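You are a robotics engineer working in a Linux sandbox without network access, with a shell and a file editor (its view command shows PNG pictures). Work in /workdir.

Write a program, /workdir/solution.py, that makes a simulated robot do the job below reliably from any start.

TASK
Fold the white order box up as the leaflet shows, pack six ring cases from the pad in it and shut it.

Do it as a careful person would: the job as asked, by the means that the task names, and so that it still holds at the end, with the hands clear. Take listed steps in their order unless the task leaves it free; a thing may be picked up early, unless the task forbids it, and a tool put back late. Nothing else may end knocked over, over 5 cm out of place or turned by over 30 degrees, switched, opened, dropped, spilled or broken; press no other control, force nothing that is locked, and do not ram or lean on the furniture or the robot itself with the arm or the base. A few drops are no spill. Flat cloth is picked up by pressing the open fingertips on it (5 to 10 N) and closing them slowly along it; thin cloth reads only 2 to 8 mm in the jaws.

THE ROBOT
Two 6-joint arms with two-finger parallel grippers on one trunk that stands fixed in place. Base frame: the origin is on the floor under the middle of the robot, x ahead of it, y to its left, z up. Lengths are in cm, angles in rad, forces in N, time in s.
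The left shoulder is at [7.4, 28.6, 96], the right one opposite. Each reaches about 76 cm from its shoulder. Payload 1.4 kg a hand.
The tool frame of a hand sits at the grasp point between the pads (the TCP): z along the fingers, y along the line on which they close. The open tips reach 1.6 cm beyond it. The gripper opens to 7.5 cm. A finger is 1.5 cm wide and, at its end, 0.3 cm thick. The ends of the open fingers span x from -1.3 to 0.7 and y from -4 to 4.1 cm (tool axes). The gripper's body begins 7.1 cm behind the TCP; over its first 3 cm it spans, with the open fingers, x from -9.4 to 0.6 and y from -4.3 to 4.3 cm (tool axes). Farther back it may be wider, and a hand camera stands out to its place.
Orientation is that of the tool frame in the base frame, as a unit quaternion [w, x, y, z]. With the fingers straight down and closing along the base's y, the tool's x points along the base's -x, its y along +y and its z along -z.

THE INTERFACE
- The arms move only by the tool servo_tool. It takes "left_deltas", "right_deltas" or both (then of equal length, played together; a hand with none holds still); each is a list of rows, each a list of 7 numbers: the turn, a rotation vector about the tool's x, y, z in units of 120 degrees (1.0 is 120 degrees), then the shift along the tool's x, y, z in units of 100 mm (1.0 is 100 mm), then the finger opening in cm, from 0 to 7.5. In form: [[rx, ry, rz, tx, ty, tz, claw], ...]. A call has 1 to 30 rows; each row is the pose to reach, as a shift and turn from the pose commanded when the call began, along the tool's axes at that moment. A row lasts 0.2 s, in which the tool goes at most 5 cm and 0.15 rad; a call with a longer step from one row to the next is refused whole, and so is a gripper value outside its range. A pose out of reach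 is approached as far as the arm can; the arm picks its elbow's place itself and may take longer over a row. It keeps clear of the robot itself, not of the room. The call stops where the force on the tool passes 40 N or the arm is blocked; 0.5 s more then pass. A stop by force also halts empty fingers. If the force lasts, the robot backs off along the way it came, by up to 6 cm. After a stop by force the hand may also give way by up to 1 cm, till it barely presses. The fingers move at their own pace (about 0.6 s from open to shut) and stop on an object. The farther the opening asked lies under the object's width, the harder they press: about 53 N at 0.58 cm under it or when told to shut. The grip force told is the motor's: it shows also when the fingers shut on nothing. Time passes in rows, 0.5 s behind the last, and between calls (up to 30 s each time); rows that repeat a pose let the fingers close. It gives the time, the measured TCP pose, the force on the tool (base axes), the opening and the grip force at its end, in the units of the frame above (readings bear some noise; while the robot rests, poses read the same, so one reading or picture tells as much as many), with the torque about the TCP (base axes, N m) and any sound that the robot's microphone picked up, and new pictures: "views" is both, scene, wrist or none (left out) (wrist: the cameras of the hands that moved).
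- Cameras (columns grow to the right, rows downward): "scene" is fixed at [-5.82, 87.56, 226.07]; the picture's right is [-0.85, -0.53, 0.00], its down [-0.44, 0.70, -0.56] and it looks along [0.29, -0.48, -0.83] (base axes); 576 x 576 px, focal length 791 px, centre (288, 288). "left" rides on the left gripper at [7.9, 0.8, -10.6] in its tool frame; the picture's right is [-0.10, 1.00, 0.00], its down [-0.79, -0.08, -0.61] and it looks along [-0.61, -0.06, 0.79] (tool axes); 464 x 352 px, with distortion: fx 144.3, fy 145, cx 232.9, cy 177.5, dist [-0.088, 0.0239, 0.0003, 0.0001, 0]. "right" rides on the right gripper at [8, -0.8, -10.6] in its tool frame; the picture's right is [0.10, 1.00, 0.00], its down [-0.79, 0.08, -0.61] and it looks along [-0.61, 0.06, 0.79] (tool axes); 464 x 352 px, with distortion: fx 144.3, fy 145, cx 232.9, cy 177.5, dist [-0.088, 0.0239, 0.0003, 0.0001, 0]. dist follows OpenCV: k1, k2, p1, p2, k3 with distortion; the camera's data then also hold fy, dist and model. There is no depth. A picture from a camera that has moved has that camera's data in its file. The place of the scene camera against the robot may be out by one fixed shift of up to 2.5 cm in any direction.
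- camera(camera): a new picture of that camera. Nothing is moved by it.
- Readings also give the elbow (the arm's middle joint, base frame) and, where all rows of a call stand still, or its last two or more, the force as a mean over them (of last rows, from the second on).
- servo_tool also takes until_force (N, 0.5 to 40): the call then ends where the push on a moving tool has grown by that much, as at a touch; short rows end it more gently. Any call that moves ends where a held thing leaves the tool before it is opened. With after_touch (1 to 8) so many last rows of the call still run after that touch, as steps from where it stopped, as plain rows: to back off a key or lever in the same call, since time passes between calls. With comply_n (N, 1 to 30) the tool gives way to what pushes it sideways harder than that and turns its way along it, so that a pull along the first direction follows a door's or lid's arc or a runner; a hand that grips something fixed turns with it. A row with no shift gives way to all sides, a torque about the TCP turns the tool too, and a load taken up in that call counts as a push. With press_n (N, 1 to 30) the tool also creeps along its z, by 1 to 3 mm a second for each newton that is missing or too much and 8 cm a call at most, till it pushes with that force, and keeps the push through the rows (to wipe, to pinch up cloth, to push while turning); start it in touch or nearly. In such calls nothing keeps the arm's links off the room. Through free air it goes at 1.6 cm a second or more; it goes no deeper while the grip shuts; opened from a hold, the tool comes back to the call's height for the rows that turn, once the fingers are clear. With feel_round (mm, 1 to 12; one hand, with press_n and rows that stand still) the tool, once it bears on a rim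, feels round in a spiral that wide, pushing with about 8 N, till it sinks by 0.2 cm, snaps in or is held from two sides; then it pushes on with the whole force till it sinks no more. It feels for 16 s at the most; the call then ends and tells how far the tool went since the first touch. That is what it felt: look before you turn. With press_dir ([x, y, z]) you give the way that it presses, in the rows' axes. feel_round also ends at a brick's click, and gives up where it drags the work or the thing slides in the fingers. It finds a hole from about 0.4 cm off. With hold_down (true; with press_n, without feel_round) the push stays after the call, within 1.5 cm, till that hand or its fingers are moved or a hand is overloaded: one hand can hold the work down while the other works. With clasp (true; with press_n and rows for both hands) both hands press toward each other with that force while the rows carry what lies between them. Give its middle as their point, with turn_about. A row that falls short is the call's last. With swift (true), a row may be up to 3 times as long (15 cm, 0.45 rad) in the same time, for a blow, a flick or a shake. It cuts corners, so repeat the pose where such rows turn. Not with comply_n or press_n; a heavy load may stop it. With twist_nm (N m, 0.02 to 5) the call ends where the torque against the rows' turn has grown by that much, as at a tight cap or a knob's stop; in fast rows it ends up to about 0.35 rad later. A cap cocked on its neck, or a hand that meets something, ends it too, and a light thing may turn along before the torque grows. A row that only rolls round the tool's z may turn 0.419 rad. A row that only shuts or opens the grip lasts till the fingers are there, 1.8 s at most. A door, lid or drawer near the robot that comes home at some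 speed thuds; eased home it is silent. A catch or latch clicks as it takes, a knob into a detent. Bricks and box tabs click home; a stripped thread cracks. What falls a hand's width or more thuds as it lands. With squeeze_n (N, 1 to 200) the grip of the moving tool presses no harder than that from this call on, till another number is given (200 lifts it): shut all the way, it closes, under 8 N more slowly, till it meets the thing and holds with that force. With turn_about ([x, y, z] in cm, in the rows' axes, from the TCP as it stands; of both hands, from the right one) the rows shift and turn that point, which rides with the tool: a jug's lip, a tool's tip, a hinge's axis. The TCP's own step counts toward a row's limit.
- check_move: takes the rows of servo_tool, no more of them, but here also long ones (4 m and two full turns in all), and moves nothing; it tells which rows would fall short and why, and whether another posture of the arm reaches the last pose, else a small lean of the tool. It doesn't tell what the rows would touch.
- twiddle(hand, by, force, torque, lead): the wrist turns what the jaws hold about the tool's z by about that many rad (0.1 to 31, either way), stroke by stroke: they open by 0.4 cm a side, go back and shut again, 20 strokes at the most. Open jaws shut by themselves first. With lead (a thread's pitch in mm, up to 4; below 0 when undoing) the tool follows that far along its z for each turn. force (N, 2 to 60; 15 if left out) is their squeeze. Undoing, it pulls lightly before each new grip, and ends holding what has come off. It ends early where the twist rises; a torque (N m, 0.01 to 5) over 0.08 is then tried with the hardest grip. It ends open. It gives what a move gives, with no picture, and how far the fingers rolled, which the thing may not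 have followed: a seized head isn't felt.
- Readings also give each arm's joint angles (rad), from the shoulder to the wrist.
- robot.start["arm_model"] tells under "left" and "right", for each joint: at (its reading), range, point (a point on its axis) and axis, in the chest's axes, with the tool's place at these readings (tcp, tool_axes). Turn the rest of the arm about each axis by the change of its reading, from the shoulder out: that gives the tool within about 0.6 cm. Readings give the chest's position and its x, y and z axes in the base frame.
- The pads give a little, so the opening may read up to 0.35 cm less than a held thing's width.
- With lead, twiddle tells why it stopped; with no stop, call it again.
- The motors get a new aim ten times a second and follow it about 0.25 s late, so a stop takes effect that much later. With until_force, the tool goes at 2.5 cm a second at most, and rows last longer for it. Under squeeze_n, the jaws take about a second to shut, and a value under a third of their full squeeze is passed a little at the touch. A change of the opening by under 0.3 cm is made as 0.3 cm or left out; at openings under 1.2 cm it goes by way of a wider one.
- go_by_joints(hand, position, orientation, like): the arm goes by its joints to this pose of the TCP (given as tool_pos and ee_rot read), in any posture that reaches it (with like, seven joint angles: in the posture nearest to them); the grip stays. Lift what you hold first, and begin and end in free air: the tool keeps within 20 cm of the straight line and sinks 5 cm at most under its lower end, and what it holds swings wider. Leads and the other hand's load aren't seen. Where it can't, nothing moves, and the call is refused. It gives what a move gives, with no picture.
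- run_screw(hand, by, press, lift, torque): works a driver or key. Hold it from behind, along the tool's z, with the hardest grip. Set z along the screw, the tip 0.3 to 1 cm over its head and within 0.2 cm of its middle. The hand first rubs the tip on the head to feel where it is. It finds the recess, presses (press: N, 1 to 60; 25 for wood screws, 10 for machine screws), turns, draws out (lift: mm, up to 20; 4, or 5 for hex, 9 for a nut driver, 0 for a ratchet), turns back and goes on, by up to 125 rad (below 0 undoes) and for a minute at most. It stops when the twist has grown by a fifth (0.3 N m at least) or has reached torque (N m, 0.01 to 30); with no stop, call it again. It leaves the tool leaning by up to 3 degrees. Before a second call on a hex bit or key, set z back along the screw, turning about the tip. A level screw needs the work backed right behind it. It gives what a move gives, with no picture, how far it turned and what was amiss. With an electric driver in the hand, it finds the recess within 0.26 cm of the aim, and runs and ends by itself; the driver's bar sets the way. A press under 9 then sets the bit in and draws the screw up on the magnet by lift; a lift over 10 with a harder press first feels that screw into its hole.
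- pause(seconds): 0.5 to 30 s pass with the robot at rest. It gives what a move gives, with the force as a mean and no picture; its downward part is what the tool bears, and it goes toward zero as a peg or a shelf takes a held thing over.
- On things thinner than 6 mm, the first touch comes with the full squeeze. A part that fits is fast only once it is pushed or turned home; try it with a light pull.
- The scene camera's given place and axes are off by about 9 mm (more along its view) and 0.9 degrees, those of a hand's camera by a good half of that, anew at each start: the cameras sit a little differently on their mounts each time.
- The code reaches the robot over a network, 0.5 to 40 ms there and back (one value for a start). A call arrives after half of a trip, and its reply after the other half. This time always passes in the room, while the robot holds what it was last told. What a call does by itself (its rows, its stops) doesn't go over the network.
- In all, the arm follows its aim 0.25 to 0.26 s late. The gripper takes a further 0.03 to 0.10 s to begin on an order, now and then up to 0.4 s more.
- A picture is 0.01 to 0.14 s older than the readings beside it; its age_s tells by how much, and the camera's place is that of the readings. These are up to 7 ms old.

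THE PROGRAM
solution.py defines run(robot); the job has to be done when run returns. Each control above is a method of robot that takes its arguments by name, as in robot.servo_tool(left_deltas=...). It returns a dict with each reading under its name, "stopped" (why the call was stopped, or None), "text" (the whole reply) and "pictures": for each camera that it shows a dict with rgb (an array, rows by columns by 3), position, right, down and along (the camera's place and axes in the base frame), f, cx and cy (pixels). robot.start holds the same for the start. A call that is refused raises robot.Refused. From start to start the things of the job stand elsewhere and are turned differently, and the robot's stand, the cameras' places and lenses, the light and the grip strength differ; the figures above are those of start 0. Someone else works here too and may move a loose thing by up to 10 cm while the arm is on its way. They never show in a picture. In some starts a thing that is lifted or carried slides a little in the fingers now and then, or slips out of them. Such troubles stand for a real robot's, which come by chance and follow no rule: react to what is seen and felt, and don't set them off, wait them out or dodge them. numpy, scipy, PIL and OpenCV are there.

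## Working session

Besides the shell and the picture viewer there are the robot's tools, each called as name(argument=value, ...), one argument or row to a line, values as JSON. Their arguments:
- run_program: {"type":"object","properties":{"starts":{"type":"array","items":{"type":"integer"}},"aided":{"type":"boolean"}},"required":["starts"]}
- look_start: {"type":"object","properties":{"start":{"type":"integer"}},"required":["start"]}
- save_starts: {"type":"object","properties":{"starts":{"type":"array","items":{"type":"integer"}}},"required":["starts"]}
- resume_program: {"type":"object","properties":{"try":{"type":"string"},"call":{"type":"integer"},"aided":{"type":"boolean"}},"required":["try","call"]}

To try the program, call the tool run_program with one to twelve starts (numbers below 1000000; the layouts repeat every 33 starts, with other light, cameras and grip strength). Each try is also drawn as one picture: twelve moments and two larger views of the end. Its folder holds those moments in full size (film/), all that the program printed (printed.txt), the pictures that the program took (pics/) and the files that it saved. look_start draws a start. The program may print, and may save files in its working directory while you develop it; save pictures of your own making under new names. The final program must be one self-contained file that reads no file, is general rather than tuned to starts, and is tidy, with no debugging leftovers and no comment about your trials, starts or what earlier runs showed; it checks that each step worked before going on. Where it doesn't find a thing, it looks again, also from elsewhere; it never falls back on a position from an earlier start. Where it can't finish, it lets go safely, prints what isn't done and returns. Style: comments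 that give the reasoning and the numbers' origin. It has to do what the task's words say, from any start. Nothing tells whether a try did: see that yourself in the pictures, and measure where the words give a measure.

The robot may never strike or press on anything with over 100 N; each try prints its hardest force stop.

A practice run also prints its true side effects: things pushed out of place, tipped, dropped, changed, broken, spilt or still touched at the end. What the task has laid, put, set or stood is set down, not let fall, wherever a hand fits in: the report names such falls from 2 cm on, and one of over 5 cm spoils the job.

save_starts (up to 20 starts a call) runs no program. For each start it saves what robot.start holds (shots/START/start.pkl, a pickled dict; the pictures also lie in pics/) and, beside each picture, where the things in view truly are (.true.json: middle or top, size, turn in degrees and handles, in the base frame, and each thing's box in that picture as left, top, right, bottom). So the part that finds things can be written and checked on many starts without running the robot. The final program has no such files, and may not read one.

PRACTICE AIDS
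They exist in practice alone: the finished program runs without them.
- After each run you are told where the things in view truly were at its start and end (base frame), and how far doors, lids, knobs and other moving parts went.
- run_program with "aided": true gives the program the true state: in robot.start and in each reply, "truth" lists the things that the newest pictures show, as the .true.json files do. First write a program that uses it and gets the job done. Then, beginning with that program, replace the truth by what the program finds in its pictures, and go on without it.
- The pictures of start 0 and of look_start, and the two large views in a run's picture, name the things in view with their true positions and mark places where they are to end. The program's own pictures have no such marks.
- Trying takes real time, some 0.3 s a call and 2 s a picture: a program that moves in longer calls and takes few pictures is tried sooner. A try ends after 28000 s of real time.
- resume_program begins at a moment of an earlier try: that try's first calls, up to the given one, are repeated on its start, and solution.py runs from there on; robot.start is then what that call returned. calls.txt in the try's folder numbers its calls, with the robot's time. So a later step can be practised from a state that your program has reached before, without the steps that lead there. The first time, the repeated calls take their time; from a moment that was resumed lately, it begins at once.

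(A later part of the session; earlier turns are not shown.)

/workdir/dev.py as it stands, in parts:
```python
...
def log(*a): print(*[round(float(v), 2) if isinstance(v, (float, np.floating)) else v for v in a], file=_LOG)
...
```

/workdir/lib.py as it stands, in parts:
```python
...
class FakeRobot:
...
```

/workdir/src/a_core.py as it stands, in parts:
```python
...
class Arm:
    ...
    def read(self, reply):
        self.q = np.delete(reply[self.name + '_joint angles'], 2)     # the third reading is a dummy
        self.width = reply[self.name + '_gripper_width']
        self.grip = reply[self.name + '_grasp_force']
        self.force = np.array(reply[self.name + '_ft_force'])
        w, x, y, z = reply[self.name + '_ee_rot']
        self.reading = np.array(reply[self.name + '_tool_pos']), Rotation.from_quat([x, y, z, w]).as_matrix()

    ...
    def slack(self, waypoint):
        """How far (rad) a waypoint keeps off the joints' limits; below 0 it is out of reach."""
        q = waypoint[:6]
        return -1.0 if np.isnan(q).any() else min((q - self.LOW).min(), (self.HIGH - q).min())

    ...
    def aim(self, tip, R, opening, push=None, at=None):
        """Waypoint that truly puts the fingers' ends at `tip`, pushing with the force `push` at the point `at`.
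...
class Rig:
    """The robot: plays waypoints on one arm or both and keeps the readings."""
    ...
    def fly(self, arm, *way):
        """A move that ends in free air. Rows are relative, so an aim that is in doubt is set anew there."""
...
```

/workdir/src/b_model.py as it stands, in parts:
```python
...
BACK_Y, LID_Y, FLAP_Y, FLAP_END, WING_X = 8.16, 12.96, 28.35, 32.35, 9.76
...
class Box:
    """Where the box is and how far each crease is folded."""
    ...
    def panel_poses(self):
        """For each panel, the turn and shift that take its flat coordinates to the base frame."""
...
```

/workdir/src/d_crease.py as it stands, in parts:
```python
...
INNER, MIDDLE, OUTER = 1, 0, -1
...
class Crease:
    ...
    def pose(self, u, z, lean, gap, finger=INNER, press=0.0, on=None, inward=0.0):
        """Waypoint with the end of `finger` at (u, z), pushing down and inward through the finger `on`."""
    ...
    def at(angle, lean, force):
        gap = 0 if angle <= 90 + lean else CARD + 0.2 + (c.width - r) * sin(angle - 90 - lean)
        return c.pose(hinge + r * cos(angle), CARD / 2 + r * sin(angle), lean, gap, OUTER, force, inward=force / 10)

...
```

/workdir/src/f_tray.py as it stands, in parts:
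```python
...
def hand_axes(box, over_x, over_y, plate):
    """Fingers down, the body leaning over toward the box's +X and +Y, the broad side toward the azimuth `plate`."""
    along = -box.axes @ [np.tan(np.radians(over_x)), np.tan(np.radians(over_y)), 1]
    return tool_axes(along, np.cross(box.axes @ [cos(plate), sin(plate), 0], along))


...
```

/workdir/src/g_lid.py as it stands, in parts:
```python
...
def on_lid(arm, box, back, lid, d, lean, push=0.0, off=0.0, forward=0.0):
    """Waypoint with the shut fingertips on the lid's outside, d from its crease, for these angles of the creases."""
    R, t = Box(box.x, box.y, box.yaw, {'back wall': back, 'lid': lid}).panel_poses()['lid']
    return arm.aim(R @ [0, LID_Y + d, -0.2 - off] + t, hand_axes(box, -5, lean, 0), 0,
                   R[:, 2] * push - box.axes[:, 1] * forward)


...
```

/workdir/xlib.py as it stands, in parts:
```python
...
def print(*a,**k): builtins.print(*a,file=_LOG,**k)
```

```bash
cd /workdir && cat src/g_lid.py dev.py exp28.py mock.py mk.sh lib.py
```

```text
# ----------------------------------------------------------------------------------------------- lid

def hold_front(rig, arm, box):
    """Press on the front wall's top, leaning out of the lid's way."""
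    return Hold(rig, arm, box.at(-2, FRONT_Y + 0.1, 5.2),
                (hand_axes(box, x, -35, plate) for x in (0, -10, -20, -30) for plate in (-30, 0)))


def start_lid(rig, arm, box):
    """Take the lid by its flap and lift its end off the table."""
    c = Crease(arm, box, 'lid flap', 1)
    rig.fly(arm, c.hover())
    height, way = clamp(rig, c, 2.5), []
    for angle in np.linspace(0, 60, 10):
        R, t = Box(box.x, box.y, box.yaw, {'back wall': 0.6 * angle, 'lid': 0.4 * angle}).panel_poses()['lid']
        hinge, lean = R @ [0, FLAP_Y, CARD / 2] + t - c.origin, min(angle, c.most_lean(45))
        u, z = hinge @ c.out - height * sin(lean), hinge[2] + height * cos(lean)
        way += [c.pose(u, z, lean, 0)]
    rig.move(arm, *way, *[way[-1]] * 6, *way[::-1][:4])
    u, z, lean = c.now()
    rig.fly(arm, c.pose(u, z, lean, 4, MIDDLE), c.pose(u - 2, z + 6, lean, 4, MIDDLE), c.pose(u, z + 10, 0, 4, MIDDLE))


def on_lid(arm, box, back, lid, d, lean, push=0.0, off=0.0, forward=0.0):
    """Waypoint with the shut fingertips on the lid's outside, d from its crease, for these angles of the creases."""
    R, t = Box(box.x, box.y, box.yaw, {'back wall': back, 'lid': lid}).panel_poses()['lid']
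    return arm.aim(R @ [0, LID_Y + d, -0.2 - off] + t, hand_axes(box, -5, lean, 0), 0,
                   R[:, 2] * push - box.axes[:, 1] * forward)


def stand_lid(arm, box):
    """Waypoints that get behind the lid's end, swing it upright and slide down it, so that the back wall comes up."""
    back, lid = box.angles['back wall'], box.angles['lid']
    below = on_lid(arm, box, back, lid, 18, 45, off=1.5)
    tip, R = arm.tip(below)
    way = [arm.aim(tip + [0, 3, 10], R, 0), below, on_lid(arm, box, back, lid, 15.5, 45, off=1.5)]
    way += [on_lid(arm, box, b, l, 13, 45, 0.8) for b, l in np.linspace([back, lid], [max(back, 55), max(lid, 30)], 8)]
    return way + [on_lid(arm, box, b, l, d, 45, push) for b, l, d, push in
                  ((63, 30, 11, 1), (72, 28, 8, 1.3), (81, 25, 5.5, 1.8), (90, 22, 3.5, 2.5))]


def raise_back(rig, arm, box):
    way = stand_lid(arm, box)
    rig.fly(arm, way[0])
    trace2(rig, arm, box, way[1:] + [on_lid(arm, box, 91, 10, 0.5, 45, 4)] * 6, 3)
    rig.fly(arm, *[on_lid(arm, box, b, 15, d, 50) for b, d in ((75, 4), (60, 9), (50, 14), (40, 19), (40, 23))])


def shut_lid(rig, arm, box):
    """Push the lid over close to its crease: that keeps the back wall up, so that the wings pass the ears."""
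    way = stand_lid(arm, box)
    rig.fly(arm, way[0])
    way += [on_lid(arm, box, b, l, d, lean, push, forward=forward) for b, l, d, lean, push, forward in (
        (90, 30, 3.5, 42, 2.5, 0.5), (90, 40, 3.5, 38, 3, 0.5), (90, 50, 3.5, 34, 3.3, 0.5), (90, 60, 3.7, 30, 3.5, 0),
        (86, 72, 4, 26, 3.7, -0.5), (84, 80, 4, 23, 4, -1), (84, 88, 4, 20, 5, -1), (86, 92, 4, 20, 6, 0),
        (90, 90, 4, 20, 8, 2), (90, 90, 5, 20, 10, 3), (90, 90, 6, 20, 12, 3.5), (90, 90, 7, 20, 15, 4))]
    rig.move(arm, *way[1:-13])
    trace2(rig, arm, box, way[-13:], 1)


# ---- dev hooks
import pickle, os, glob
np.set_printoptions(precision=2, suppress=True, linewidth=200)
_LOG = open('log.txt', 'w', buffering=1)
def log(*a): print(*[round(float(v), 2) if isinstance(v, (float, np.floating)) else v for v in a], file=_LOG)
def true_box(rig, box=None, reply=None):
    box = box or Box(0, 0, 0)
    for t in (reply or rig.reply).get('truth', []):
        n = t['name']
        if n == 'white order box':
            box.x, box.y, box.yaw = *t['centre'][:2], t['yaw']
        elif n.startswith('white order box ') and 'now' in t:
            box.angles[n[16:]] = t['now']
    return box
def brief(box): return ' '.join('%s=%.0f' % (''.join(w[0] for w in n.split()), a) for n, a in box.angles.items() if abs(a) > 1.5)
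def show(rig, box, tag=''):
    names = [t['name'][16:] for t in rig.reply.get('truth', [])]
    miss = [''.join(w[0] for w in n.split()) for n in PANELS if n not in names and n != 'floor']
    log(tag, 't', rig.reply['t'], 'box', box.x, box.y, box.yaw, brief(box), '?' + ','.join(miss) if miss else '')
def sync(rig, box, tag=''):
    true_box(rig, box); show(rig, box, tag)
DATA = []
def dev_look(rig, box, arm, tag=''):
    r = rig.robot.camera(camera=arm.name); pic = r['pictures'][arm.name]
    true_box(rig, box); rig.reply = {**rig.reply, 'truth': r['truth']}; true_box(rig, box)
    DATA.append((tag, arm.name, {k: v for k, v in rig.reply.items() if k not in ('text', 'pictures')}, pic, dict(box.angles), (box.x, box.y, box.yaw)))
    pickle.dump(DATA, open('data.pkl', 'wb'))
    show(rig, box, tag)
EDGES = {(51.7,14.9):35,(43.7,18.3):20,(48.9,20.7):30,(53.7,19.2):30,(47.7,14.3):30,(42.0,21.0):25,(43.8,23.0):20,(41.9,16.0):30,(38.3,5.5):25,(41.2,10.5):25,(49.3,23.0):35,(46.7,11.7):25,(51.4,8.5):30,(49.3,8.0):25,(47.5,34.2):30,(47.4,26.8):30,(43.8,14.2):30,(51.0,13.5):30,(46.9,17.0):30,(38.9,27.6):20,(44.5,17.7):30,(45.3,12.1):30,(36.9,17.6):20,(42.6,5.2):25,(32.6,19.7):20,(41.2,8.0):25,(45.1,12.9):25,(48.9,23.2):35,(47.5,6.0):30,(50.3,25.1):35,(46.6,16.0):30,(40.8,15.2):25,(39.9,22.5):25}
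def dev_pad(reply):
    C = np.array([t['centre'][:2] for t in reply['truth'] if t['name'] == 'ring case'])
    m = C.mean(0); v = np.linalg.svd(C - m)[2]
    return np.array([m + a * 12.5 * v[0] + b * 7.8 * v[1] for a, b in ((1, 1), (1, -1), (-1, -1), (-1, 1))])
def state_key(rig):
    return '%.2f_%.2f' % tuple(rig.robot.start['pictures']['scene']['position'][:2])
def save_state(rig, **more):
    pickle.dump((state_key(rig), [(a.offsets, a.shift, a.mount) for a in rig.arms], more), open('state.pkl', 'wb'))
def load_state(rig, run=None):
    for f in ['/workdir/runs/%s/state.pkl' % run] if run else sorted(glob.glob('/workdir/runs/*/state.pkl'))[::-1]:
        try: k, arms, *more = pickle.load(open(f, 'rb'))
        except Exception: continue
        if run or k == state_key(rig):
            for a, v in zip(rig.arms, arms): a.offsets, a.shift, a.mount = v
            log('state from', f)
            return more[0] if more else {}
    log('no state')
TRACE = [False]
def trace2(rig, arm, box, way, n=1, c=None, **k):
    for i in range(0, len(way), n if TRACE[0] else len(way)):
        ok = rig.move(arm, *way[i:i + (n if TRACE[0] else len(way))], **k)
        if TRACE[0] or not ok:
            b = true_box(rig, Box(box.x, box.y, box.yaw, box.angles))
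            ch = Box(0, 0, 0, {k: v for k, v in b.angles.items() if abs(v - box.angles[k]) > 1.5})
            log('    ', (np.array(c.now()) if c else box.local(arm.tip()[0])).round(1), 'w', arm.width, 'g', arm.grip, 'F', arm.force.round(0), brief(ch), 'mv', (b.at(0, 0) - box.at(0, 0))[:2].round(1), b.yaw - box.yaw, 'CLICK' * ('click' in rig.reply['text']))
        if not ok: return False
    return True
def trace(rig, c, way, n=1, **k): return trace2(rig, c.arm, c.box, way, n, c, **k)
def dev_resume(rig, box, run):
    more = load_state(rig, run)
    for arm in rig.arms: arm.lost = True; rig.fly(arm, arm.sent)
    sync(rig, box, 'resume')
    return more
def pad_limit(pad, x, half=15.5, room=4):
    P = np.concatenate([np.linspace(a, b, 30) for a, b in zip(pad, np.roll(pad, -1, 0))])
    P = P[abs(P[:, 0] - x) < half]
    return P[:, 1].max() + 18.85 + room if len(P) else -99
def overview(rig, box, arm):
    """one picture of the whole blank, so that the truth lists all panels"""
    rig.fly(arm, survey_poses(arm, box, 1)[0]); dev_look(rig, box, arm, 'overview')
def raise_panel(rig, box, name):
    arm = rig.left
    for attempt in range(6):
        c = best_crease(arm, box, name); rig.fly(arm, c.hover()); dev_look(rig, box, arm, name)
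        if c.angle > 40: return
        lift(rig, c) if c.angle < 5 else unclamp(rig, c, clamp(rig, c))
def move_box(rig, box, x, y, yaw=0):
    arm = rig.left
    for attempt in range(6):
        if abs(box.x - x) < 1.2 and abs(box.y - y) < 1.2 and abs(wrapped(box.yaw - yaw)) < 4: return
        cs = [best_crease(arm, box, n) for n in ('left side', 'right side')]
        c = max(cs, key=lambda c: (c.most_lean() > 20 or (c.angle > 5 and c.most_lean() >= 0), c.origin[0] > 28, c.angle))
        rig.fly(arm, c.hover())
        dev_look(rig, box, arm, 'move by %s to %.1f %.1f' % (c.name, x, y))
        if c.angle < 18: lift(rig, c)
        else: carry(rig, c, x, y, yaw)
        sync(rig, box, 'moved')
def why(rig):
    return ' | '.join(l for l in rig.reply['text'].split('\n') if 'stopped' in l or 'reach' in l)[:260]
def fold_level(rig, box, name, goal, tries=2):
    arm = rig.left; tilted = 0
    for attempt in range(7):
        c = best_crease(arm, box, name); rig.fly(arm, c.hover()); dev_look(rig, box, arm, '%s %d %d lean %d' % (name, c.flip, c.along, c.most_lean(58)))
        if c.angle > goal or tilted == tries: return
        if c.angle < 18: lift(rig, c)
        else: overbend(rig, c); tilted += 1
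def stand_side(rig, box, name):
    arm = rig.left; c = best_crease(arm, box, name); c.along = 0; rig.fly(arm, c.hover()); dev_look(rig, box, arm, name)
    h = clamp(rig, c, 2); box.angles[name] = 85; unclamp(rig, c, h); dev_look(rig, box, arm, name)
def scene_look(rig, box, tag=''):
    r = rig.robot.camera(camera='scene'); rig.reply = {**rig.reply, 'truth': r['truth']}; true_box(rig, box); show(rig, box, tag)

def run(robot):
    rig = Rig(robot); box = true_box(rig); L, R = rig.left, rig.right
    edge = EDGES.get((box.x, box.y), 30); pad = dev_pad(robot.start)
    if load_state(rig) is None: survey(rig, box, np.array([box.x, box.y, box.yaw]))
    save_state(rig, edge=edge, pad=pad)
    park(rig, R)
    x = max(41, edge + 8); y = max(14, pad_limit(pad, x))
    move_box(rig, box, x, y)
    fold_level(rig, box, 'left side', 80)
    fold_level(rig, box, 'right side', 80)
    move_box(rig, box, x, y)
    fold_level(rig, box, 'inner wall', 12)
    park(rig, L)
    with hold_floor(rig, R, box):
        for name in ('left back ear', 'right back ear'):
            fold_ear(rig, L, box, name); dev_look(rig, box, L, name)
        park(rig, L)
    park(rig, R)
    with hold_floor(rig, L, box):
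        for name in ('left front ear', 'right front ear'):
            fold_ear(rig, R, box, name); dev_look(rig, box, R, name)
        park(rig, R)
    for name in ('right side', 'left side'): stand_side(rig, box, name)
    with hold_floor(rig, L, box):
        raise_front(rig, R, box); dev_look(rig, box, R, 'raised')
        c = roll_front(rig, R, box); log('pinch', c.now(), R.width, R.grip)
    log('clicked', press_tabs(rig, L, c)); let_go_front(rig, c); dev_look(rig, box, R, 'front')
    park(rig, R)
    TRACE[0] = True
    for name in ('right lid wing', 'left lid wing', 'lid flap'):
        fold_level(rig, box, name, 92); TRACE[0] = False
    with hold_front(rig, R, box):
        start_lid(rig, L, box); dev_look(rig, box, L, 'started')
        TRACE[0] = True
        raise_back(rig, L, box); dev_look(rig, box, L, 'back up')
        shut_lid(rig, L, box); dev_look(rig, box, R, 'shut')
    park(rig, R)
    tip, Rm = L.tip(); rig.fly(L, L.aim(tip, Rm, 0), L.aim(tip + 12 * UP, Rm, 0)); dev_look(rig, box, L, 'end')
    park(rig, L)
"""kinematic mock: python3 mock.py START -> catches python errors"""
import sys, os, copy, numpy as np, importlib.util
sys.path.insert(0,'/workdir')
import tools
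from scipy.spatial.transform import Rotation as Rot
os.makedirs('/workdir/tmp/mock',exist_ok=True); os.chdir('/workdir/tmp/mock')
spec=importlib.util.spec_from_file_location('sol','/workdir/solution.py'); S=importlib.util.module_from_spec(spec); spec.loader.exec_module(S)
class Refused(Exception): pass
class Robot:
    Refused=Refused
    def __init__(s,i):
        s.start=tools.start(i); s.start['truth']=tools.truth(i); s.r=dict(s.start); s.arm={h:S.Arm(h,s.start) for h in('left','right')}
        
        if 'POSE' in os.environ:
            x,y,yaw,side=map(float,os.environ['POSE'].split(','))
            for t in s.start['truth']:
                if t['name']=='white order box': t['centre'][:2]=x,y; t['yaw']=yaw
                if t['name'].endswith(' side'): t['now']=side
        s.r['stopped']=None; s.r['text']=''; s.calls=0
    def servo_tool(s,**k):
        s.calls+=1; n=0
        for h in('left','right'):
            if h+'_deltas' in k:
                a=s.arm[h]; p0,R0,_=a.forward(a.q); rows=np.array(k[h+'_deltas']); assert 1<=len(rows)<=30 and np.isfinite(rows).all(); n=len(rows)
                pl,Rl=p0,R0
                for r in rows:
                    p=p0+R0@r[3:6]*10; R=R0@S.turn(r[:3]*np.radians(120))
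                    assert np.linalg.norm(p-pl)<=5 and np.linalg.norm(S.turn_of(Rl.T@R))<=.15,'step'
                    pl,Rl=p,R
                a.q=a.inverse(p,R); s.r[h+'_joint angles']=list(np.insert(a.q,2,0)); s.r[h+'_tool_pos']=list(p); q=Rot.from_matrix(R).as_quat(); s.r[h+'_ee_rot']=[q[3],*q[:3]]; s.r[h+'_gripper_width']=r[6]
        s.r['t']=round(s.r['t']+n*.2+.5,1)
        return dict(s.r)
    def camera(s,camera): return {k:s.r[k] for k in('pictures','truth','text','stopped')}
    def go_by_joints(s,hand,position,orientation,like):
        a=s.arm[hand]; a.q=np.delete(like,2); s.r[hand+'_joint angles']=list(like); return dict(s.r)
    def check_move(s,**k):
        import coll
        for h in('left','right'):
            if h+'_deltas' in k:
                a=s.arm[h]; o='left' if h=='right' else 'right'; p0,R0,_=a.forward(a.q)
                for r in np.array(k[h+'_deltas']):
                    q=a.inverse(p0+R0@r[3:6]*10,R0@S.turn(r[:3]*np.radians(120)))
                    g,b=coll.gap(a,np.r_[q,r[6]],s.arm[o],np.r_[s.arm[o].q,s.r[o+'_gripper_width']])
                    if g<0 or b<0:
                        if 'V' in os.environ: print('short',h,round(g,1),round(b,1))
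                        return {**s.r,'text':'would fall short'}
        return dict(s.r)
    def pause(s,seconds): return dict(s.r)
for i in map(int,sys.argv[1:]):
    R=Robot(i); S.run(R); print(i,'calls',R.calls,'t',R.r['t'])
#!/bin/bash
# dev build: library + dev hooks + experiment
cat src/[a-y]_*.py dev.py $1 > solution.py; python3 -m py_compile solution.py
import sys, importlib.util, glob, os, numpy as np
sys.path.insert(0,'/workdir')
import tools
src=''.join(open(f).read() for f in sorted(glob.glob('/workdir/src/[a-y]_*.py')))
exec(src)
def log(*a): print(*a)
class FakeRobot:
    def __init__(s,i=0): s.start=tools.start(i)
```

```bash
cd /workdir && cat src/c_vis.py src/e_survey.py coll.py tools.py sheet.py
```

```text
# -------------------------------------------------------------------------------------------- seeing

class View:
    """A picture with its camera; a hand camera's pose follows the arm's calibration."""

    def __init__(self, picture, arm=None):
        self.data, self.arm = picture, arm
        self.rgb = np.asarray(picture['rgb'])
        u, _, v = np.linalg.svd(np.column_stack([picture['right'], picture['down'], picture['along']]))
        self.R, self.p = u @ v, np.array(picture['position'], float)
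        if arm:
            p, R = arm.reading
            self.q = arm.q
            self.on_tool = R.T @ self.R, R.T @ (self.p - p)
            self.R, self.p = self.placed(arm.offsets, arm.shift, arm.mount)

    def placed(self, offsets, shift, mount):
        p, R, _ = self.arm.forward(self.q + offsets)
        return R @ turn(mount[:3]) @ self.on_tool[0], p + shift + R @ (self.on_tool[1] + mount[3:])

    def pixels(self, local):
        """Pixel coordinates of points given in the camera's axes."""
        depth = np.maximum(local[..., 2], 1e-3)
        x, y = local[..., 0] / depth, local[..., 1] / depth
        if 'dist' in self.data:
            k1, k2, p1, p2, _ = self.data['dist']
            r2 = np.minimum(x * x + y * y, 9)
            s = 1 + k1 * r2 + k2 * r2 * r2
            x, y = x * s + 2 * p1 * x * y + p2 * (r2 + 2 * x * x), y * s + p1 * (r2 + 2 * y * y) + 2 * p2 * x * y
        d = self.data                           # the given centre counts from a pixel's corner
        return np.stack([d['f'] * x + d['cx'], d.get('fy', d['f']) * y + d['cy']], -1) - 0.5

    def project(self, points):
        return self.pixels((points - self.p) @ self.R)


def sample(image, uv):
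    uv = uv.astype(np.float32)
    return cv2.remap(image, uv[..., 0], uv[..., 1], cv2.INTER_LINEAR, borderMode=cv2.BORDER_REPLICATE)


def flat_outline(step=0.5):
    """Points on the flat blank's rim, with their outward normals."""
    points, normals = [], []
    for *_, outline in PANELS.values():
        for a, b in zip(outline, np.roll(outline, -1, 0)):
            n = int(np.linalg.norm(b - a) / step)
            if n:
                normal = unit([b[1] - a[1], a[0] - b[0]])
                p = a + (b - a) * ((np.arange(n) + 0.5) / n)[:, None]
                free = ~np.any([within(other, p + gap * normal)
                                for *_, other in PANELS.values() for gap in (0.1, 0.6, 1.2)], 0)
                points += [[*xy, CARD] for xy in p[free]]
                normals += [[*normal, 0]] * free.sum()
    return np.array(points), np.array(normals)


RIM, RIM_NORMALS = flat_outline()


def fit_flat(view, box, spans=(22, 16, 12, 8, 6, 4, 3, 2, 2)):
    """The camera's pose in box axes, from the flat blank's rim; None if the rim doesn't fit."""
    Rc, pc = box.axes.T @ view.R, box.local(view.p)
    grey = cv2.GaussianBlur(view.rgb.astype(np.float32)[:, :, [0, 2]].mean(2), (0, 0), 0.7)
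    white = np.percentile(grey, 90)
    for span in spans:
        def seen(points, x=np.zeros(6)):
            return view.pixels((points - pc - x[3:]) @ Rc @ turn(x[:3]))

        uv = seen(RIM)
        along = seen(RIM + 0.05 * np.cross(RIM_NORMALS, UP)) - uv
        normal = np.c_[along[:, 1], -along[:, 0]] / (np.linalg.norm(along, axis=1)[:, None] + 1e-9)
        normal *= np.sign(((seen(RIM + 0.05 * RIM_NORMALS) - uv) * normal).sum(1))[:, None]
        s = np.arange(-span - 1.5, span + 1.6, 0.25)
        profile = sample(grey, uv[:, None] + normal[:, None] * s[None, :, None])
        drop = profile[:, :-4] - profile[:, 4:]
        k, i = np.argmax(drop[:, 4:-4], 1) + 4, np.arange(len(uv))
        a, b, c = drop[i, k - 1], drop[i, k], drop[i, k + 1]
        found = uv + normal * (s[2:-2][k] + 0.25 * np.clip(0.5 * (a - c) / (a - 2 * b + c - 1e-6), -1, 1))[:, None]
        good = ((((RIM - pc) @ Rc)[:, 2] > 2) & (uv > 3).all(1) & (uv < np.array(grey.shape[::-1]) - 4).all(1)
                & (b > 0.04 * white) & (profile.min(1) > 0.3 * white))
        if good.sum() < 40:
            return None

        def misfit(x):
            return ((seen(RIM[good], x) - found[good]) * normal[good]).sum(1)

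        x = np.zeros(6)
        for round_ in range(5):
            r = misfit(x)
            J = np.column_stack([(misfit(x + e * 1e-4) - r) / 1e-4 for e in np.eye(6)])
            weight = 1 / (1 + (r / max(0.4, span / 4 / (1 + round_))) ** 2)
            x -= np.linalg.solve(J.T @ (J * weight[:, None]) + np.diag([100] * 3 + [0.1] * 3), J.T @ (weight * r))
        error = np.median(abs(misfit(x)))
        Rc, pc = Rc @ turn(x[:3]), pc + x[3:]
    return (Rc, pc) if error < 0.25 and good.sum() > 90 else None


def calibrate(rig, box, sightings, touches=(), anchor=None):
    """Fit both arms' errors and the blank's place.

    sightings: (view, camera pose in box axes); touches: (arm, joint angles with the fingers' ends on the blank).
    """
    home = np.array([0, 0.3, 1.6, 1.24, np.pi / 2, 0])        # fingers down in front of the shoulder
    spread = np.r_[np.radians([0.5, 0.4, 1, 4, 2, 3]), [np.inf] * 3, np.radians([0.4] * 3), [0.5] * 3]

    def misfit(x):
        guess, r = Box(*x[30:]), []
        for view, (Rc, pc) in sightings:
            own = x[:15] if view.arm is rig.left else x[15:30]
            R, p = view.placed(own[:6], own[6:9], own[9:])
            r += [turn_of(R @ (guess.axes @ Rc).T) / np.radians(0.25), (p - guess.at(*pc)) / 0.1]
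        for arm, q in touches:
            own = x[:15] if arm is rig.left else x[15:30]
            p, R, _ = arm.forward(q + own[:6])
            r += [[((p + own[6:9] + R @ TIP)[2] - TABLE - CARD) / 0.03]]
        for arm, own in zip(rig.arms, (x[:15], x[15:30])):
            # The readings are within some millimetres at the fingers, however far the hand is turned.
            r += [own / spread, (arm.forward(home + own[:6])[0] + own[6:9] - arm.forward(home)[0]) / 0.4]
        if anchor is not None:
            r += [(x[30:] - anchor) / [.03, .03, .3]]
        return np.concatenate(r)

    x = np.concatenate([np.r_[arm.offsets, arm.shift, arm.mount] for arm in rig.arms] + [[box.x, box.y, box.yaw]])
    fit = least_squares(misfit, x, loss='soft_l1', f_scale=1.5, x_scale='jac', max_nfev=15)
    x = fit.x
    for arm, own in zip(rig.arms, (x[:15], x[15:30])):
        arm.offsets, arm.shift, arm.mount = own[:6], own[6:9], own[9:]
    box.x, box.y, box.yaw = x[30:]
    return fit.fun[:6 * len(sightings)].reshape(-1, 6)


def view_pose(arm, target, distance, heading, pitch=0.0, slant=0.0):
    """Waypoint from which the hand's camera looks at `target`; heading 0 looks away from the shoulder."""
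    away = np.degrees(np.arctan2(*(target - arm.root)[1::-1]))
    R = yawed(away) @ turn(np.radians([slant, -pitch, 0])) @ yawed(heading) @ DOWN
    return arm.aim(target - R @ (distance * CAMERA_AXIS + CAMERA - TIP), R, OPEN)


def park(rig, arm):
    """Take a hand up and out of the other's way."""
    rig.fly(arm, arm.aim(np.array([28, -38.0 * arm.side, 100]), DOWN, OPEN))


def survey_poses(arm, box, count):
    """Waypoints that show the blank from as different wrist postures as the arm allows."""
    options = []
    for Y, distance, heading, pitch, slant in product((-10, 0, 10), (26, 31, 36), (-80, -40, 0, 40, 80),
                                                      (-15, 0, 20), (-20, 0, 20)):
        w = view_pose(arm, box.at(-3, Y), distance, heading, pitch, slant)
        if arm.slack(w) > 0.1:
            tip = arm.tip(w)[0]
            X, Y, z = box.local(tip)            # low over the blank, or on the robot's side of it
            if 8 < z < 20 and tip[0] > 28 and X < 8 and Y < 20:
                options.append(w)
    options = np.array(options)
    chosen = [np.argmin(abs(options[:, 4:6] - [np.pi / 2, 0]).sum(1))]
    while len(chosen) < count:
        apart = np.linalg.norm((options[:, None, :6] - options[chosen, :6]) * [1, 1, 1, 1.5, 1.5, 0.6], axis=2)
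        chosen.append(np.argmax(apart.min(1)))
    return sorted(options[chosen], key=lambda w: w[5])


def survey(rig, box, anchor=None):
    sightings, touches = [], []
    for arm, count in ((rig.right, 6), (rig.left, 7)):
        park(rig, rig.left if arm is rig.right else rig.right)
        for w in survey_poses(arm, box, count):
            rig.move(arm, w)
            view = View(rig.picture(arm.name), arm)
            found = fit_flat(view, box)
            log('survey', arm.name, w, box.local(arm.tip()[0]).round(0), found is not None)
            if found:
                sightings.append((view, found))
                if sum(v.arm is arm for v, _ in sightings) == 1:
                    calibrate(rig, box, sightings, touches, anchor)
        calibrate(rig, box, sightings, touches, anchor)
        spots = [box.at(X, Y, CARD) for X, Y in ((-5, 0), (-7, -12), (-7, -16.5), (-12.5, -11))]
        poses = [(spot, yawed(np.degrees(np.arctan2(*(spot - arm.root)[1::-1]))) @ turn([0, -np.radians(lean), 0]) @ DOWN)
                 for lean in (0, 15, 30) for spot in spots]
        for spot, R in poses:
            if arm.slack(arm.aim(spot + 6 * UP, R, 0)) > 0.03:
                rig.move(arm, *[arm.aim(spot + z * UP, R, 0) for z in (6, 3, 1.5, 0.8, 0.3)],
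                         *[arm.aim(spot, R, 0, -f * UP) for f in (0, 4, 8, 10, 10)])
                log('touch', arm.name, box.local(arm.tip()[0]), box.local(spot), R[2, 2], arm.force)
                if R[2, 2] < -0.99:
                    touches.append((arm, arm.q))
                rig.move(arm, arm.aim(spot + 2 * UP, R, 0), arm.aim(spot + 8 * UP, R, OPEN))
                break
    r = calibrate(rig, box, sightings, touches, anchor)
    log('residuals', abs(r).max(0), len(sightings))
    for arm in rig.arms:
        log(arm.name, np.degrees(arm.offsets), arm.shift, np.degrees(arm.mount[:3]), arm.mount[3:])
import numpy as np
X=np.load('/workdir/tmp/spheres.npy'); UP=np.array([0,0,1.])
def spheres(arm,w):
    q=w[:6]; p,Rm,_=arm.forward(q)
    az=arm.side*q[0]; out=np.array([np.cos(az),np.sin(az),0])
    link=lambda a: out*np.sin(a)+UP*np.cos(a)
    sh=arm.root+2*out; el=sh+arm.UPPER*link(q[1]); wr=el+arm.FORE*link(q[1]+q[2]-arm.BEND); ce=wr+7.4*link(q[1]+q[2]+q[3])
    P=[];r=[]
    for s in X[:-3].reshape(-1,4): P.append(p+Rm@s[:3]); r.append(s[3])
    for sg in (1,-1): P.append(p+Rm[:,1]*(sg*w[6]/2)+Rm[:,2]*0.5); r.append(X[-3])
    P.append(p+Rm@[8,0,-10.6]); r.append(2.0)
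    for a in (0,.5,1): P.append(ce+(wr-ce)*a); r.append(X[-2])
    for a in (.2,.4,.6): P.append(wr+(el-wr)*a); r.append(X[-1])
    cam=p+Rm@[8,0,-10.6]
    body=min(cam[0]-19.5 if cam[2]<97 else 9,ce[0]-19 if ce[2]<100 else 9)
    return np.array(P),np.array(r),body
def gap(a,wa,b,wb):
    A,ra,ba=spheres(a,wa); B,rb,bb=spheres(b,wb)
    return (np.linalg.norm(A[:,None]-B[None],axis=2)-ra[:,None]-rb[None]).min(),ba
import json,pickle,numpy as np,cv2
np.set_printoptions(precision=2, suppress=True, linewidth=200)
def truth(i):
    T=[]
    for c in ['scene','left','right']:
        for t in json.load(open(f'/workdir/shots/{i}/pics/000_{c}.true.json'))['things']:
            if not any(u['name']==t['name'] and u.get('centre')==t.get('centre') for u in T): T.append(t)
    return T
def start(i): return pickle.load(open(f'/workdir/shots/{i}/start.pkl','rb'))
def loadpic(path):
    d=json.load(open(path.replace('.png','.json')))
    d={k:(np.array(v) if isinstance(v,list) else v) for k,v in d.items()}
    d['rgb']=cv2.imread(path)[:,:,::-1].copy(); return d
def proj(pic,P):
    R=np.array([pic['right'],pic['down'],pic['along']]); q=(P-pic['position'])@R.T
    x=q[...,0]/q[...,2]; y=q[...,1]/q[...,2]
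    if 'dist' in pic:
        k1,k2,p1,p2,k3=pic['dist']; r2=x*x+y*y; s=1+k1*r2+k2*r2**2+k3*r2**3
        x,y=x*s+2*p1*x*y+p2*(r2+2*x*x), y*s+p1*(r2+2*y*y)+2*p2*x*y
    return np.stack([pic['f']*x+pic['cx'],pic.get('fy',pic['f'])*y+pic['cy']],-1)
import sys,cv2,numpy as np,glob,os
def sheet(files,cols=3,w=640,out='/workdir/tmp/a.png',crop=None):
    ims=[]
    for f in files:
        im=cv2.imread(f) if isinstance(f,str) else f
        if crop: im=im[crop[1]:crop[3],crop[0]:crop[2]]
        im=cv2.resize(im,(w,int(im.shape[0]*w/im.shape[1])),interpolation=cv2.INTER_CUBIC if w>im.shape[1] else cv2.INTER_AREA)
        if isinstance(f,str): cv2.putText(im,os.path.basename(f)[:-4],(3,14),0,.5,(0,255,255),1)
        ims.append(im)
    rows=[]
    for i in range(0,len(ims),cols):
        r=ims[i:i+cols]; h=max(x.shape[0] for x in r)
        r=[np.pad(x,((0,h-x.shape[0]),(0,0),(0,0))) for x in r]+[np.zeros((h,w,3),np.uint8)]*(cols-len(r))
        rows.append(np.hstack(r))
    cv2.imwrite(out,np.vstack(rows))
if __name__=='__main__':
    run=sorted(glob.glob(f'/workdir/runs/{sys.argv[1]}*'))[-1]
    cols,w=int(sys.argv[2]),int(sys.argv[3]); a=sys.argv[4:]; crop=None
    if a[0].startswith('c='): crop=[int(v) for v in a[0][2:].split(',')]; a=a[1:]
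    fs=[]
    for p in a: fs+=sorted(glob.glob(f'{run}/pics/{p}*.png'))
    sheet(fs,cols,w,crop=crop)
```

View /workdir/start0/pics/000_scene.png

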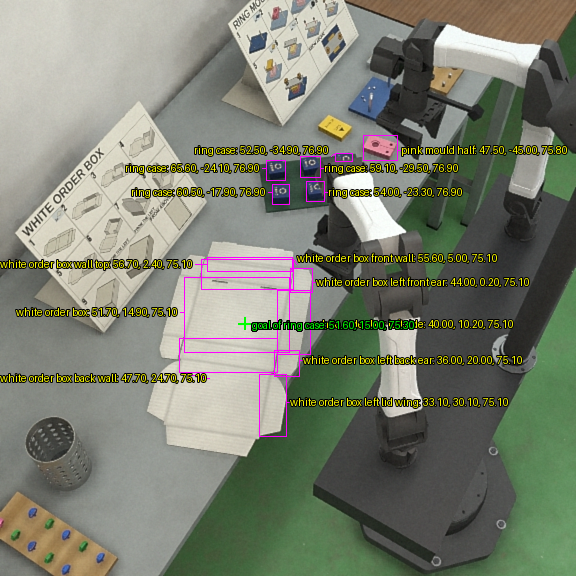

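```bash
cd /workdir && python3 - <<'E'
import re
s=open('src/g_lid.py').read()
s=s.replace("rig.fly(arm, c.pose(u, z, lean, 4, MIDDLE), c.pose(u - 2, z + 6, lean, 4, MIDDLE), c.pose(u, z + 10, 0, 4, MIDDLE))",
"log('  lid up', u, z, lean)\n    rig.fly(arm, c.pose(u, z, lean, 4, MIDDLE), c.pose(u - 1, z + 4, lean / 2, 4, MIDDLE), c.pose(u + 6, z + 4, 0, 4, MIDDLE))")
open('src/g_lid.py','w').write(s)
E
./mk.sh exp28.py; V=1 POSE=41,14,0,85 python3 mock.py 11 2>&1 | tail -20; tail -20 tmp/mock/log.txt
```

```text
Traceback (most recent call last):
  File "/workdir/mock.py", line 50, in <module>
    R=Robot(i); S.run(R); print(i,'calls',R.calls,'t',R.r['t'])
                ~~~~~^^^
  File "/workdir/solution.py", line 1053, in run
    raise_back(rig, L, box); dev_look(rig, box, L, 'back up')
    ~~~~~~~~~~^^^^^^^^^^^^^
  File "/workdir/solution.py", line 901, in raise_back
    rig.fly(arm, way[0])
    ~~~~~~~^^^^^^^^^^^^^
  File "/workdir/solution.py", line 233, in fly
    self.move(arm, *way)
    ~~~~~~~~~^^^^^^^^^^^
  File "/workdir/solution.py", line 204, in move
    raise OutOfReach(f'the {arm.name} hand cannot reach')
sol.OutOfReach: the left hand cannot reach
left lid wing -1 0 lean 48 t 386.1 box 41.0 14.0 0.0 ls=85 rs=85 ?l,lf,llw,rs,rfe,rbe,rlw
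  lift g 0.1 1.75 -0.38
left lid wing -1 0 lean 48 t 395.3 box 41.0 14.0 0.0 ls=85 rs=85 ?l,lf,llw,rs,rfe,rbe,rlw
  lift g 0.1 1.75 -0.38
lid flap 1 0 lean 58 t 406.7 box 41.0 14.0 0.0 ls=85 rs=85 ?l,lf,llw,rs,rfe,rbe,rlw
  lift g 0.1 -1.97 -7.3
lid flap 1 0 lean 58 t 415.7 box 41.0 14.0 0.0 ls=85 rs=85 ?l,lf,llw,rs,rfe,rbe,rlw
  lift g 0.1 -1.97 -7.3
lid flap 1 0 lean 58 t 424.7 box 41.0 14.0 0.0 ls=85 rs=85 ?l,lf,llw,rs,rfe,rbe,rlw
  lift g 0.1 -1.97 -7.3
lid flap 1 0 lean 58 t 433.7 box 41.0 14.0 0.0 ls=85 rs=85 ?l,lf,llw,rs,rfe,rbe,rlw
  lift g 0.1 -1.97 -7.3
lid flap 1 0 lean 58 t 442.7 box 41.0 14.0 0.0 ls=85 rs=85 ?l,lf,llw,rs,rfe,rbe,rlw
  lift g 0.1 -1.97 -7.3
lid flap 1 0 lean 58 t 451.7 box 41.0 14.0 0.0 ls=85 rs=85 ?l,lf,llw,rs,rfe,rbe,rlw
  lift g 0.1 -1.97 -7.3
lid flap 1 0 lean 58 t 460.7 box 41.0 14.0 0.0 ls=85 rs=85 ?l,lf,llw,rs,rfe,rbe,rlw
  lift g 0.1 -1.97 -7.3
  lid up -6.59 15.06 40.0
started t 487.0 box 41.0 14.0 0.0 ls=85 rs=85 ?l,lf,llw,rs,rfe,rbe,rlw
```

```bash
cd /workdir && cat > t30.py <<'E'
exec(open('/workdir/lib.py').read())
rig=Rig(FakeRobot(11)); L=rig.left
for bx,by in((41,14),(43,14),(41,20),(41,27)):
  box=Box(bx,by,0)
  print(bx,by)
  for lean in (30,40,45):
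    row=[]
    for ox in (-5,-15,-25,-35,-45):
      s=[]
      for b,l,d in ((20,12,18),(20,12,15),(55,30,13),(72,28,8),(90,22,3.5)):
        R,t=Box(bx,by,0,{'back wall':b,'lid':l}).panel_poses()['lid']
        p=R@[0,LID_Y+d,-0.2]+t
        s.append(max(L.slack(L.aim(p,hand_axes(box,ox,lean,pl),0)) for pl in (0,)))
      row.append(np.round(s,2))
    print(' ',lean,*row)
E
python3 t30.py
```

```text
41 14
  30 [0.23 0.35 0.38 0.61 0.79] [0.44 0.57 0.61 0.85 1.02] [0.67 0.8  0.84 0.94 0.85] [0.83 0.84 0.9  0.75 0.66] [0.76 0.79 0.69 0.55 0.47]
  40 [0.05 0.19 0.33 0.59 0.78] [0.25 0.39 0.55 0.82 0.83] [0.46 0.61 0.78 0.83 0.85] [0.71 0.71 0.8  0.79 0.7 ] [0.64 0.65 0.74 0.59 0.51]
  45 [-0.05  0.1   0.3   0.57  0.75] [0.14 0.29 0.5  0.74 0.74] [0.34 0.49 0.71 0.74 0.75] [0.57 0.65 0.71 0.76 0.73] [0.58 0.59 0.73 0.62 0.54]
43 14
  30 [0.18 0.31 0.35 0.58 0.75] [0.42 0.54 0.59 0.82 1.01] [0.66 0.79 0.83 1.03 0.94] [0.84 0.85 0.97 0.83 0.74] [0.77 0.8  0.76 0.63 0.55]
  40 [-0.    0.15  0.3   0.56  0.74] [0.22 0.36 0.53 0.8  0.84] [0.45 0.6  0.77 0.84 0.85] [0.71 0.71 0.81 0.86 0.78] [0.65 0.66 0.81 0.67 0.59]
  45 [-0.12  0.05  0.26  0.53  0.72] [0.1  0.26 0.49 0.74 0.74] [0.33 0.48 0.72 0.74 0.75] [0.58 0.65 0.72 0.76 0.78] [0.59 0.6  0.74 0.7  0.62]
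41 20
  30 [0.03 0.18 0.26 0.5  0.68] [0.26 0.4  0.48 0.72 0.91] [0.49 0.62 0.7  0.96 0.91] [0.73 0.81 0.91 0.82 0.71] [0.72 0.73 0.79 0.61 0.51]
  40 [-0.23 -0.03  0.16  0.42  0.61] [0.02 0.17 0.37 0.64 0.81] [0.23 0.39 0.59 0.79 0.8 ] [0.47 0.62 0.74 0.78 0.79] [0.62 0.63 0.72 0.69 0.59]
  45 [-1.   -0.16  0.1   0.37  0.56] [-0.14  0.04  0.3   0.58  0.73] [0.08 0.25 0.51 0.71 0.71] [0.31 0.47 0.66 0.69 0.7 ] [0.58 0.58 0.64 0.69 0.64]
41 27
  30 [-1.   -0.14  0.09  0.34  0.52] [-0.05  0.14  0.31  0.56  0.75] [0.22 0.38 0.53 0.79 0.93] [0.48 0.63 0.77 0.87 0.85] [0.69 0.7  0.79 0.76 0.65]
  40 [-1.   -1.   -0.06  0.22  0.4 ] [-1.   -0.21  0.14  0.42  0.61] [-0.16  0.08  0.35  0.64  0.77] [0.15 0.32 0.59 0.72 0.73] [0.43 0.6  0.65 0.68 0.7 ]
  45 [-1.   -1.   -0.14  0.14  0.32] [-1.   -1.    0.05  0.33  0.52] [-1.   -0.13  0.25  0.54  0.7 ] [-0.07  0.14  0.48  0.65  0.66] [0.24 0.42 0.59 0.61 0.62]
```

```bash
cd /workdir && sed -i 's/hand_axes(box, -5, lean, 0), 0,/hand_axes(box, -22, lean, 0), 0,/' src/g_lid.py && ./mk.sh exp28.py; V=1 POSE=41,14,0,85 python3 mock.py 11 2>&1 | tail -20; tail -5 tmp/mock/log.txt
```

```text
Traceback (most recent call last):
  File "/workdir/mock.py", line 50, in <module>
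    R=Robot(i); S.run(R); print(i,'calls',R.calls,'t',R.r['t'])
                ~~~~~^^^
  File "/workdir/solution.py", line 1053, in run
    raise_back(rig, L, box); dev_look(rig, box, L, 'back up')
    ~~~~~~~~~~^^^^^^^^^^^^^
  File "/workdir/solution.py", line 903, in raise_back
    rig.fly(arm, *[on_lid(arm, box, b, 15, d, 50) for b, d in ((75, 4), (60, 9), (50, 14), (40, 19), (40, 23))])
    ~~~~~~~^^^^^^^^^^^^^^^^^^^^^^^^^^^^^^^^^^^^^^^^^^^^^^^^^^^^^^^^^^^^^^^^^^^^^^^^^^^^^^^^^^^^^^^^^^^^^^^^^^^^^
  File "/workdir/solution.py", line 233, in fly
    self.move(arm, *way)
    ~~~~~~~~~^^^^^^^^^^^
  File "/workdir/solution.py", line 204, in move
    raise OutOfReach(f'the {arm.name} hand cannot reach')
sol.OutOfReach: the left hand cannot reach
     [-0.1 15.3 16.2] w 0.0 g 0.1 F [-1. -0. -0.]  mv [0. 0.] 0.0 
     [-0.2  8.2 12.8] w 0.0 g 0.1 F [-1. -0. -0.]  mv [0. 0.] 0.0 
     [-0.7  7.1  5.8] w 0.0 g 0.1 F [-1. -0. -0.]  mv [0. 0.] 0.0 
     [-0.7  7.1  5.8] w 0.0 g 0.1 F [-1. -0. -0.]  mv [0. 0.] 0.0 
     [-0.7  7.1  5.8] w 0.0 g 0.1 F [-1. -0. -0.]  mv [0. 0.] 0.0 
```

```bash
cd /workdir && python3 - <<'E'
s=open('src/g_lid.py').read()
s=s.replace("    rig.fly(arm, *[on_lid(arm, box, b, 15, d, 50) for b, d in ((75, 4), (60, 9), (50, 14), (40, 19), (40, 23))])",
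"    rig.fly(arm, *[arm.aim(box.at(0, Y, z), hand_axes(box, -22, lean, 0), 0)\n                   for Y, z, lean in ((11, 5, 45), (15, 6, 45), (20, 7, 45), (26, 10, 35), (29, 16, 20))])")
open('src/g_lid.py','w').write(s)
E
./mk.sh exp28.py; V=1 POSE=41,14,0,85 python3 mock.py 11 2>&1 | tail -20; tail -5 tmp/mock/log.txt
```

```text
11 calls 218 t 520.4
     [-3.5  3.4  2.8] w 0.0 g 0.1 F [-1. -0. -0.]  mv [0. 0.] 0.0 
     [-4.3  2.7  2.3] w 0.0 g 0.1 F [-1. -0. -0.]  mv [0. 0.] 0.0 
     [-5.4  2.1  1.5] w 0.0 g 0.1 F [-1. -0. -0.]  mv [0. 0.] 0.0 
shut t 512.8 box 41.0 14.0 0.0 ls=85 rs=85 ?l,lf,llw,rs,rfe,rbe,rlw
end t 518.7 box 41.0 14.0 0.0 ls=85 rs=85 ?l,lf,llw,rs,rfe,rbe,rlw
```

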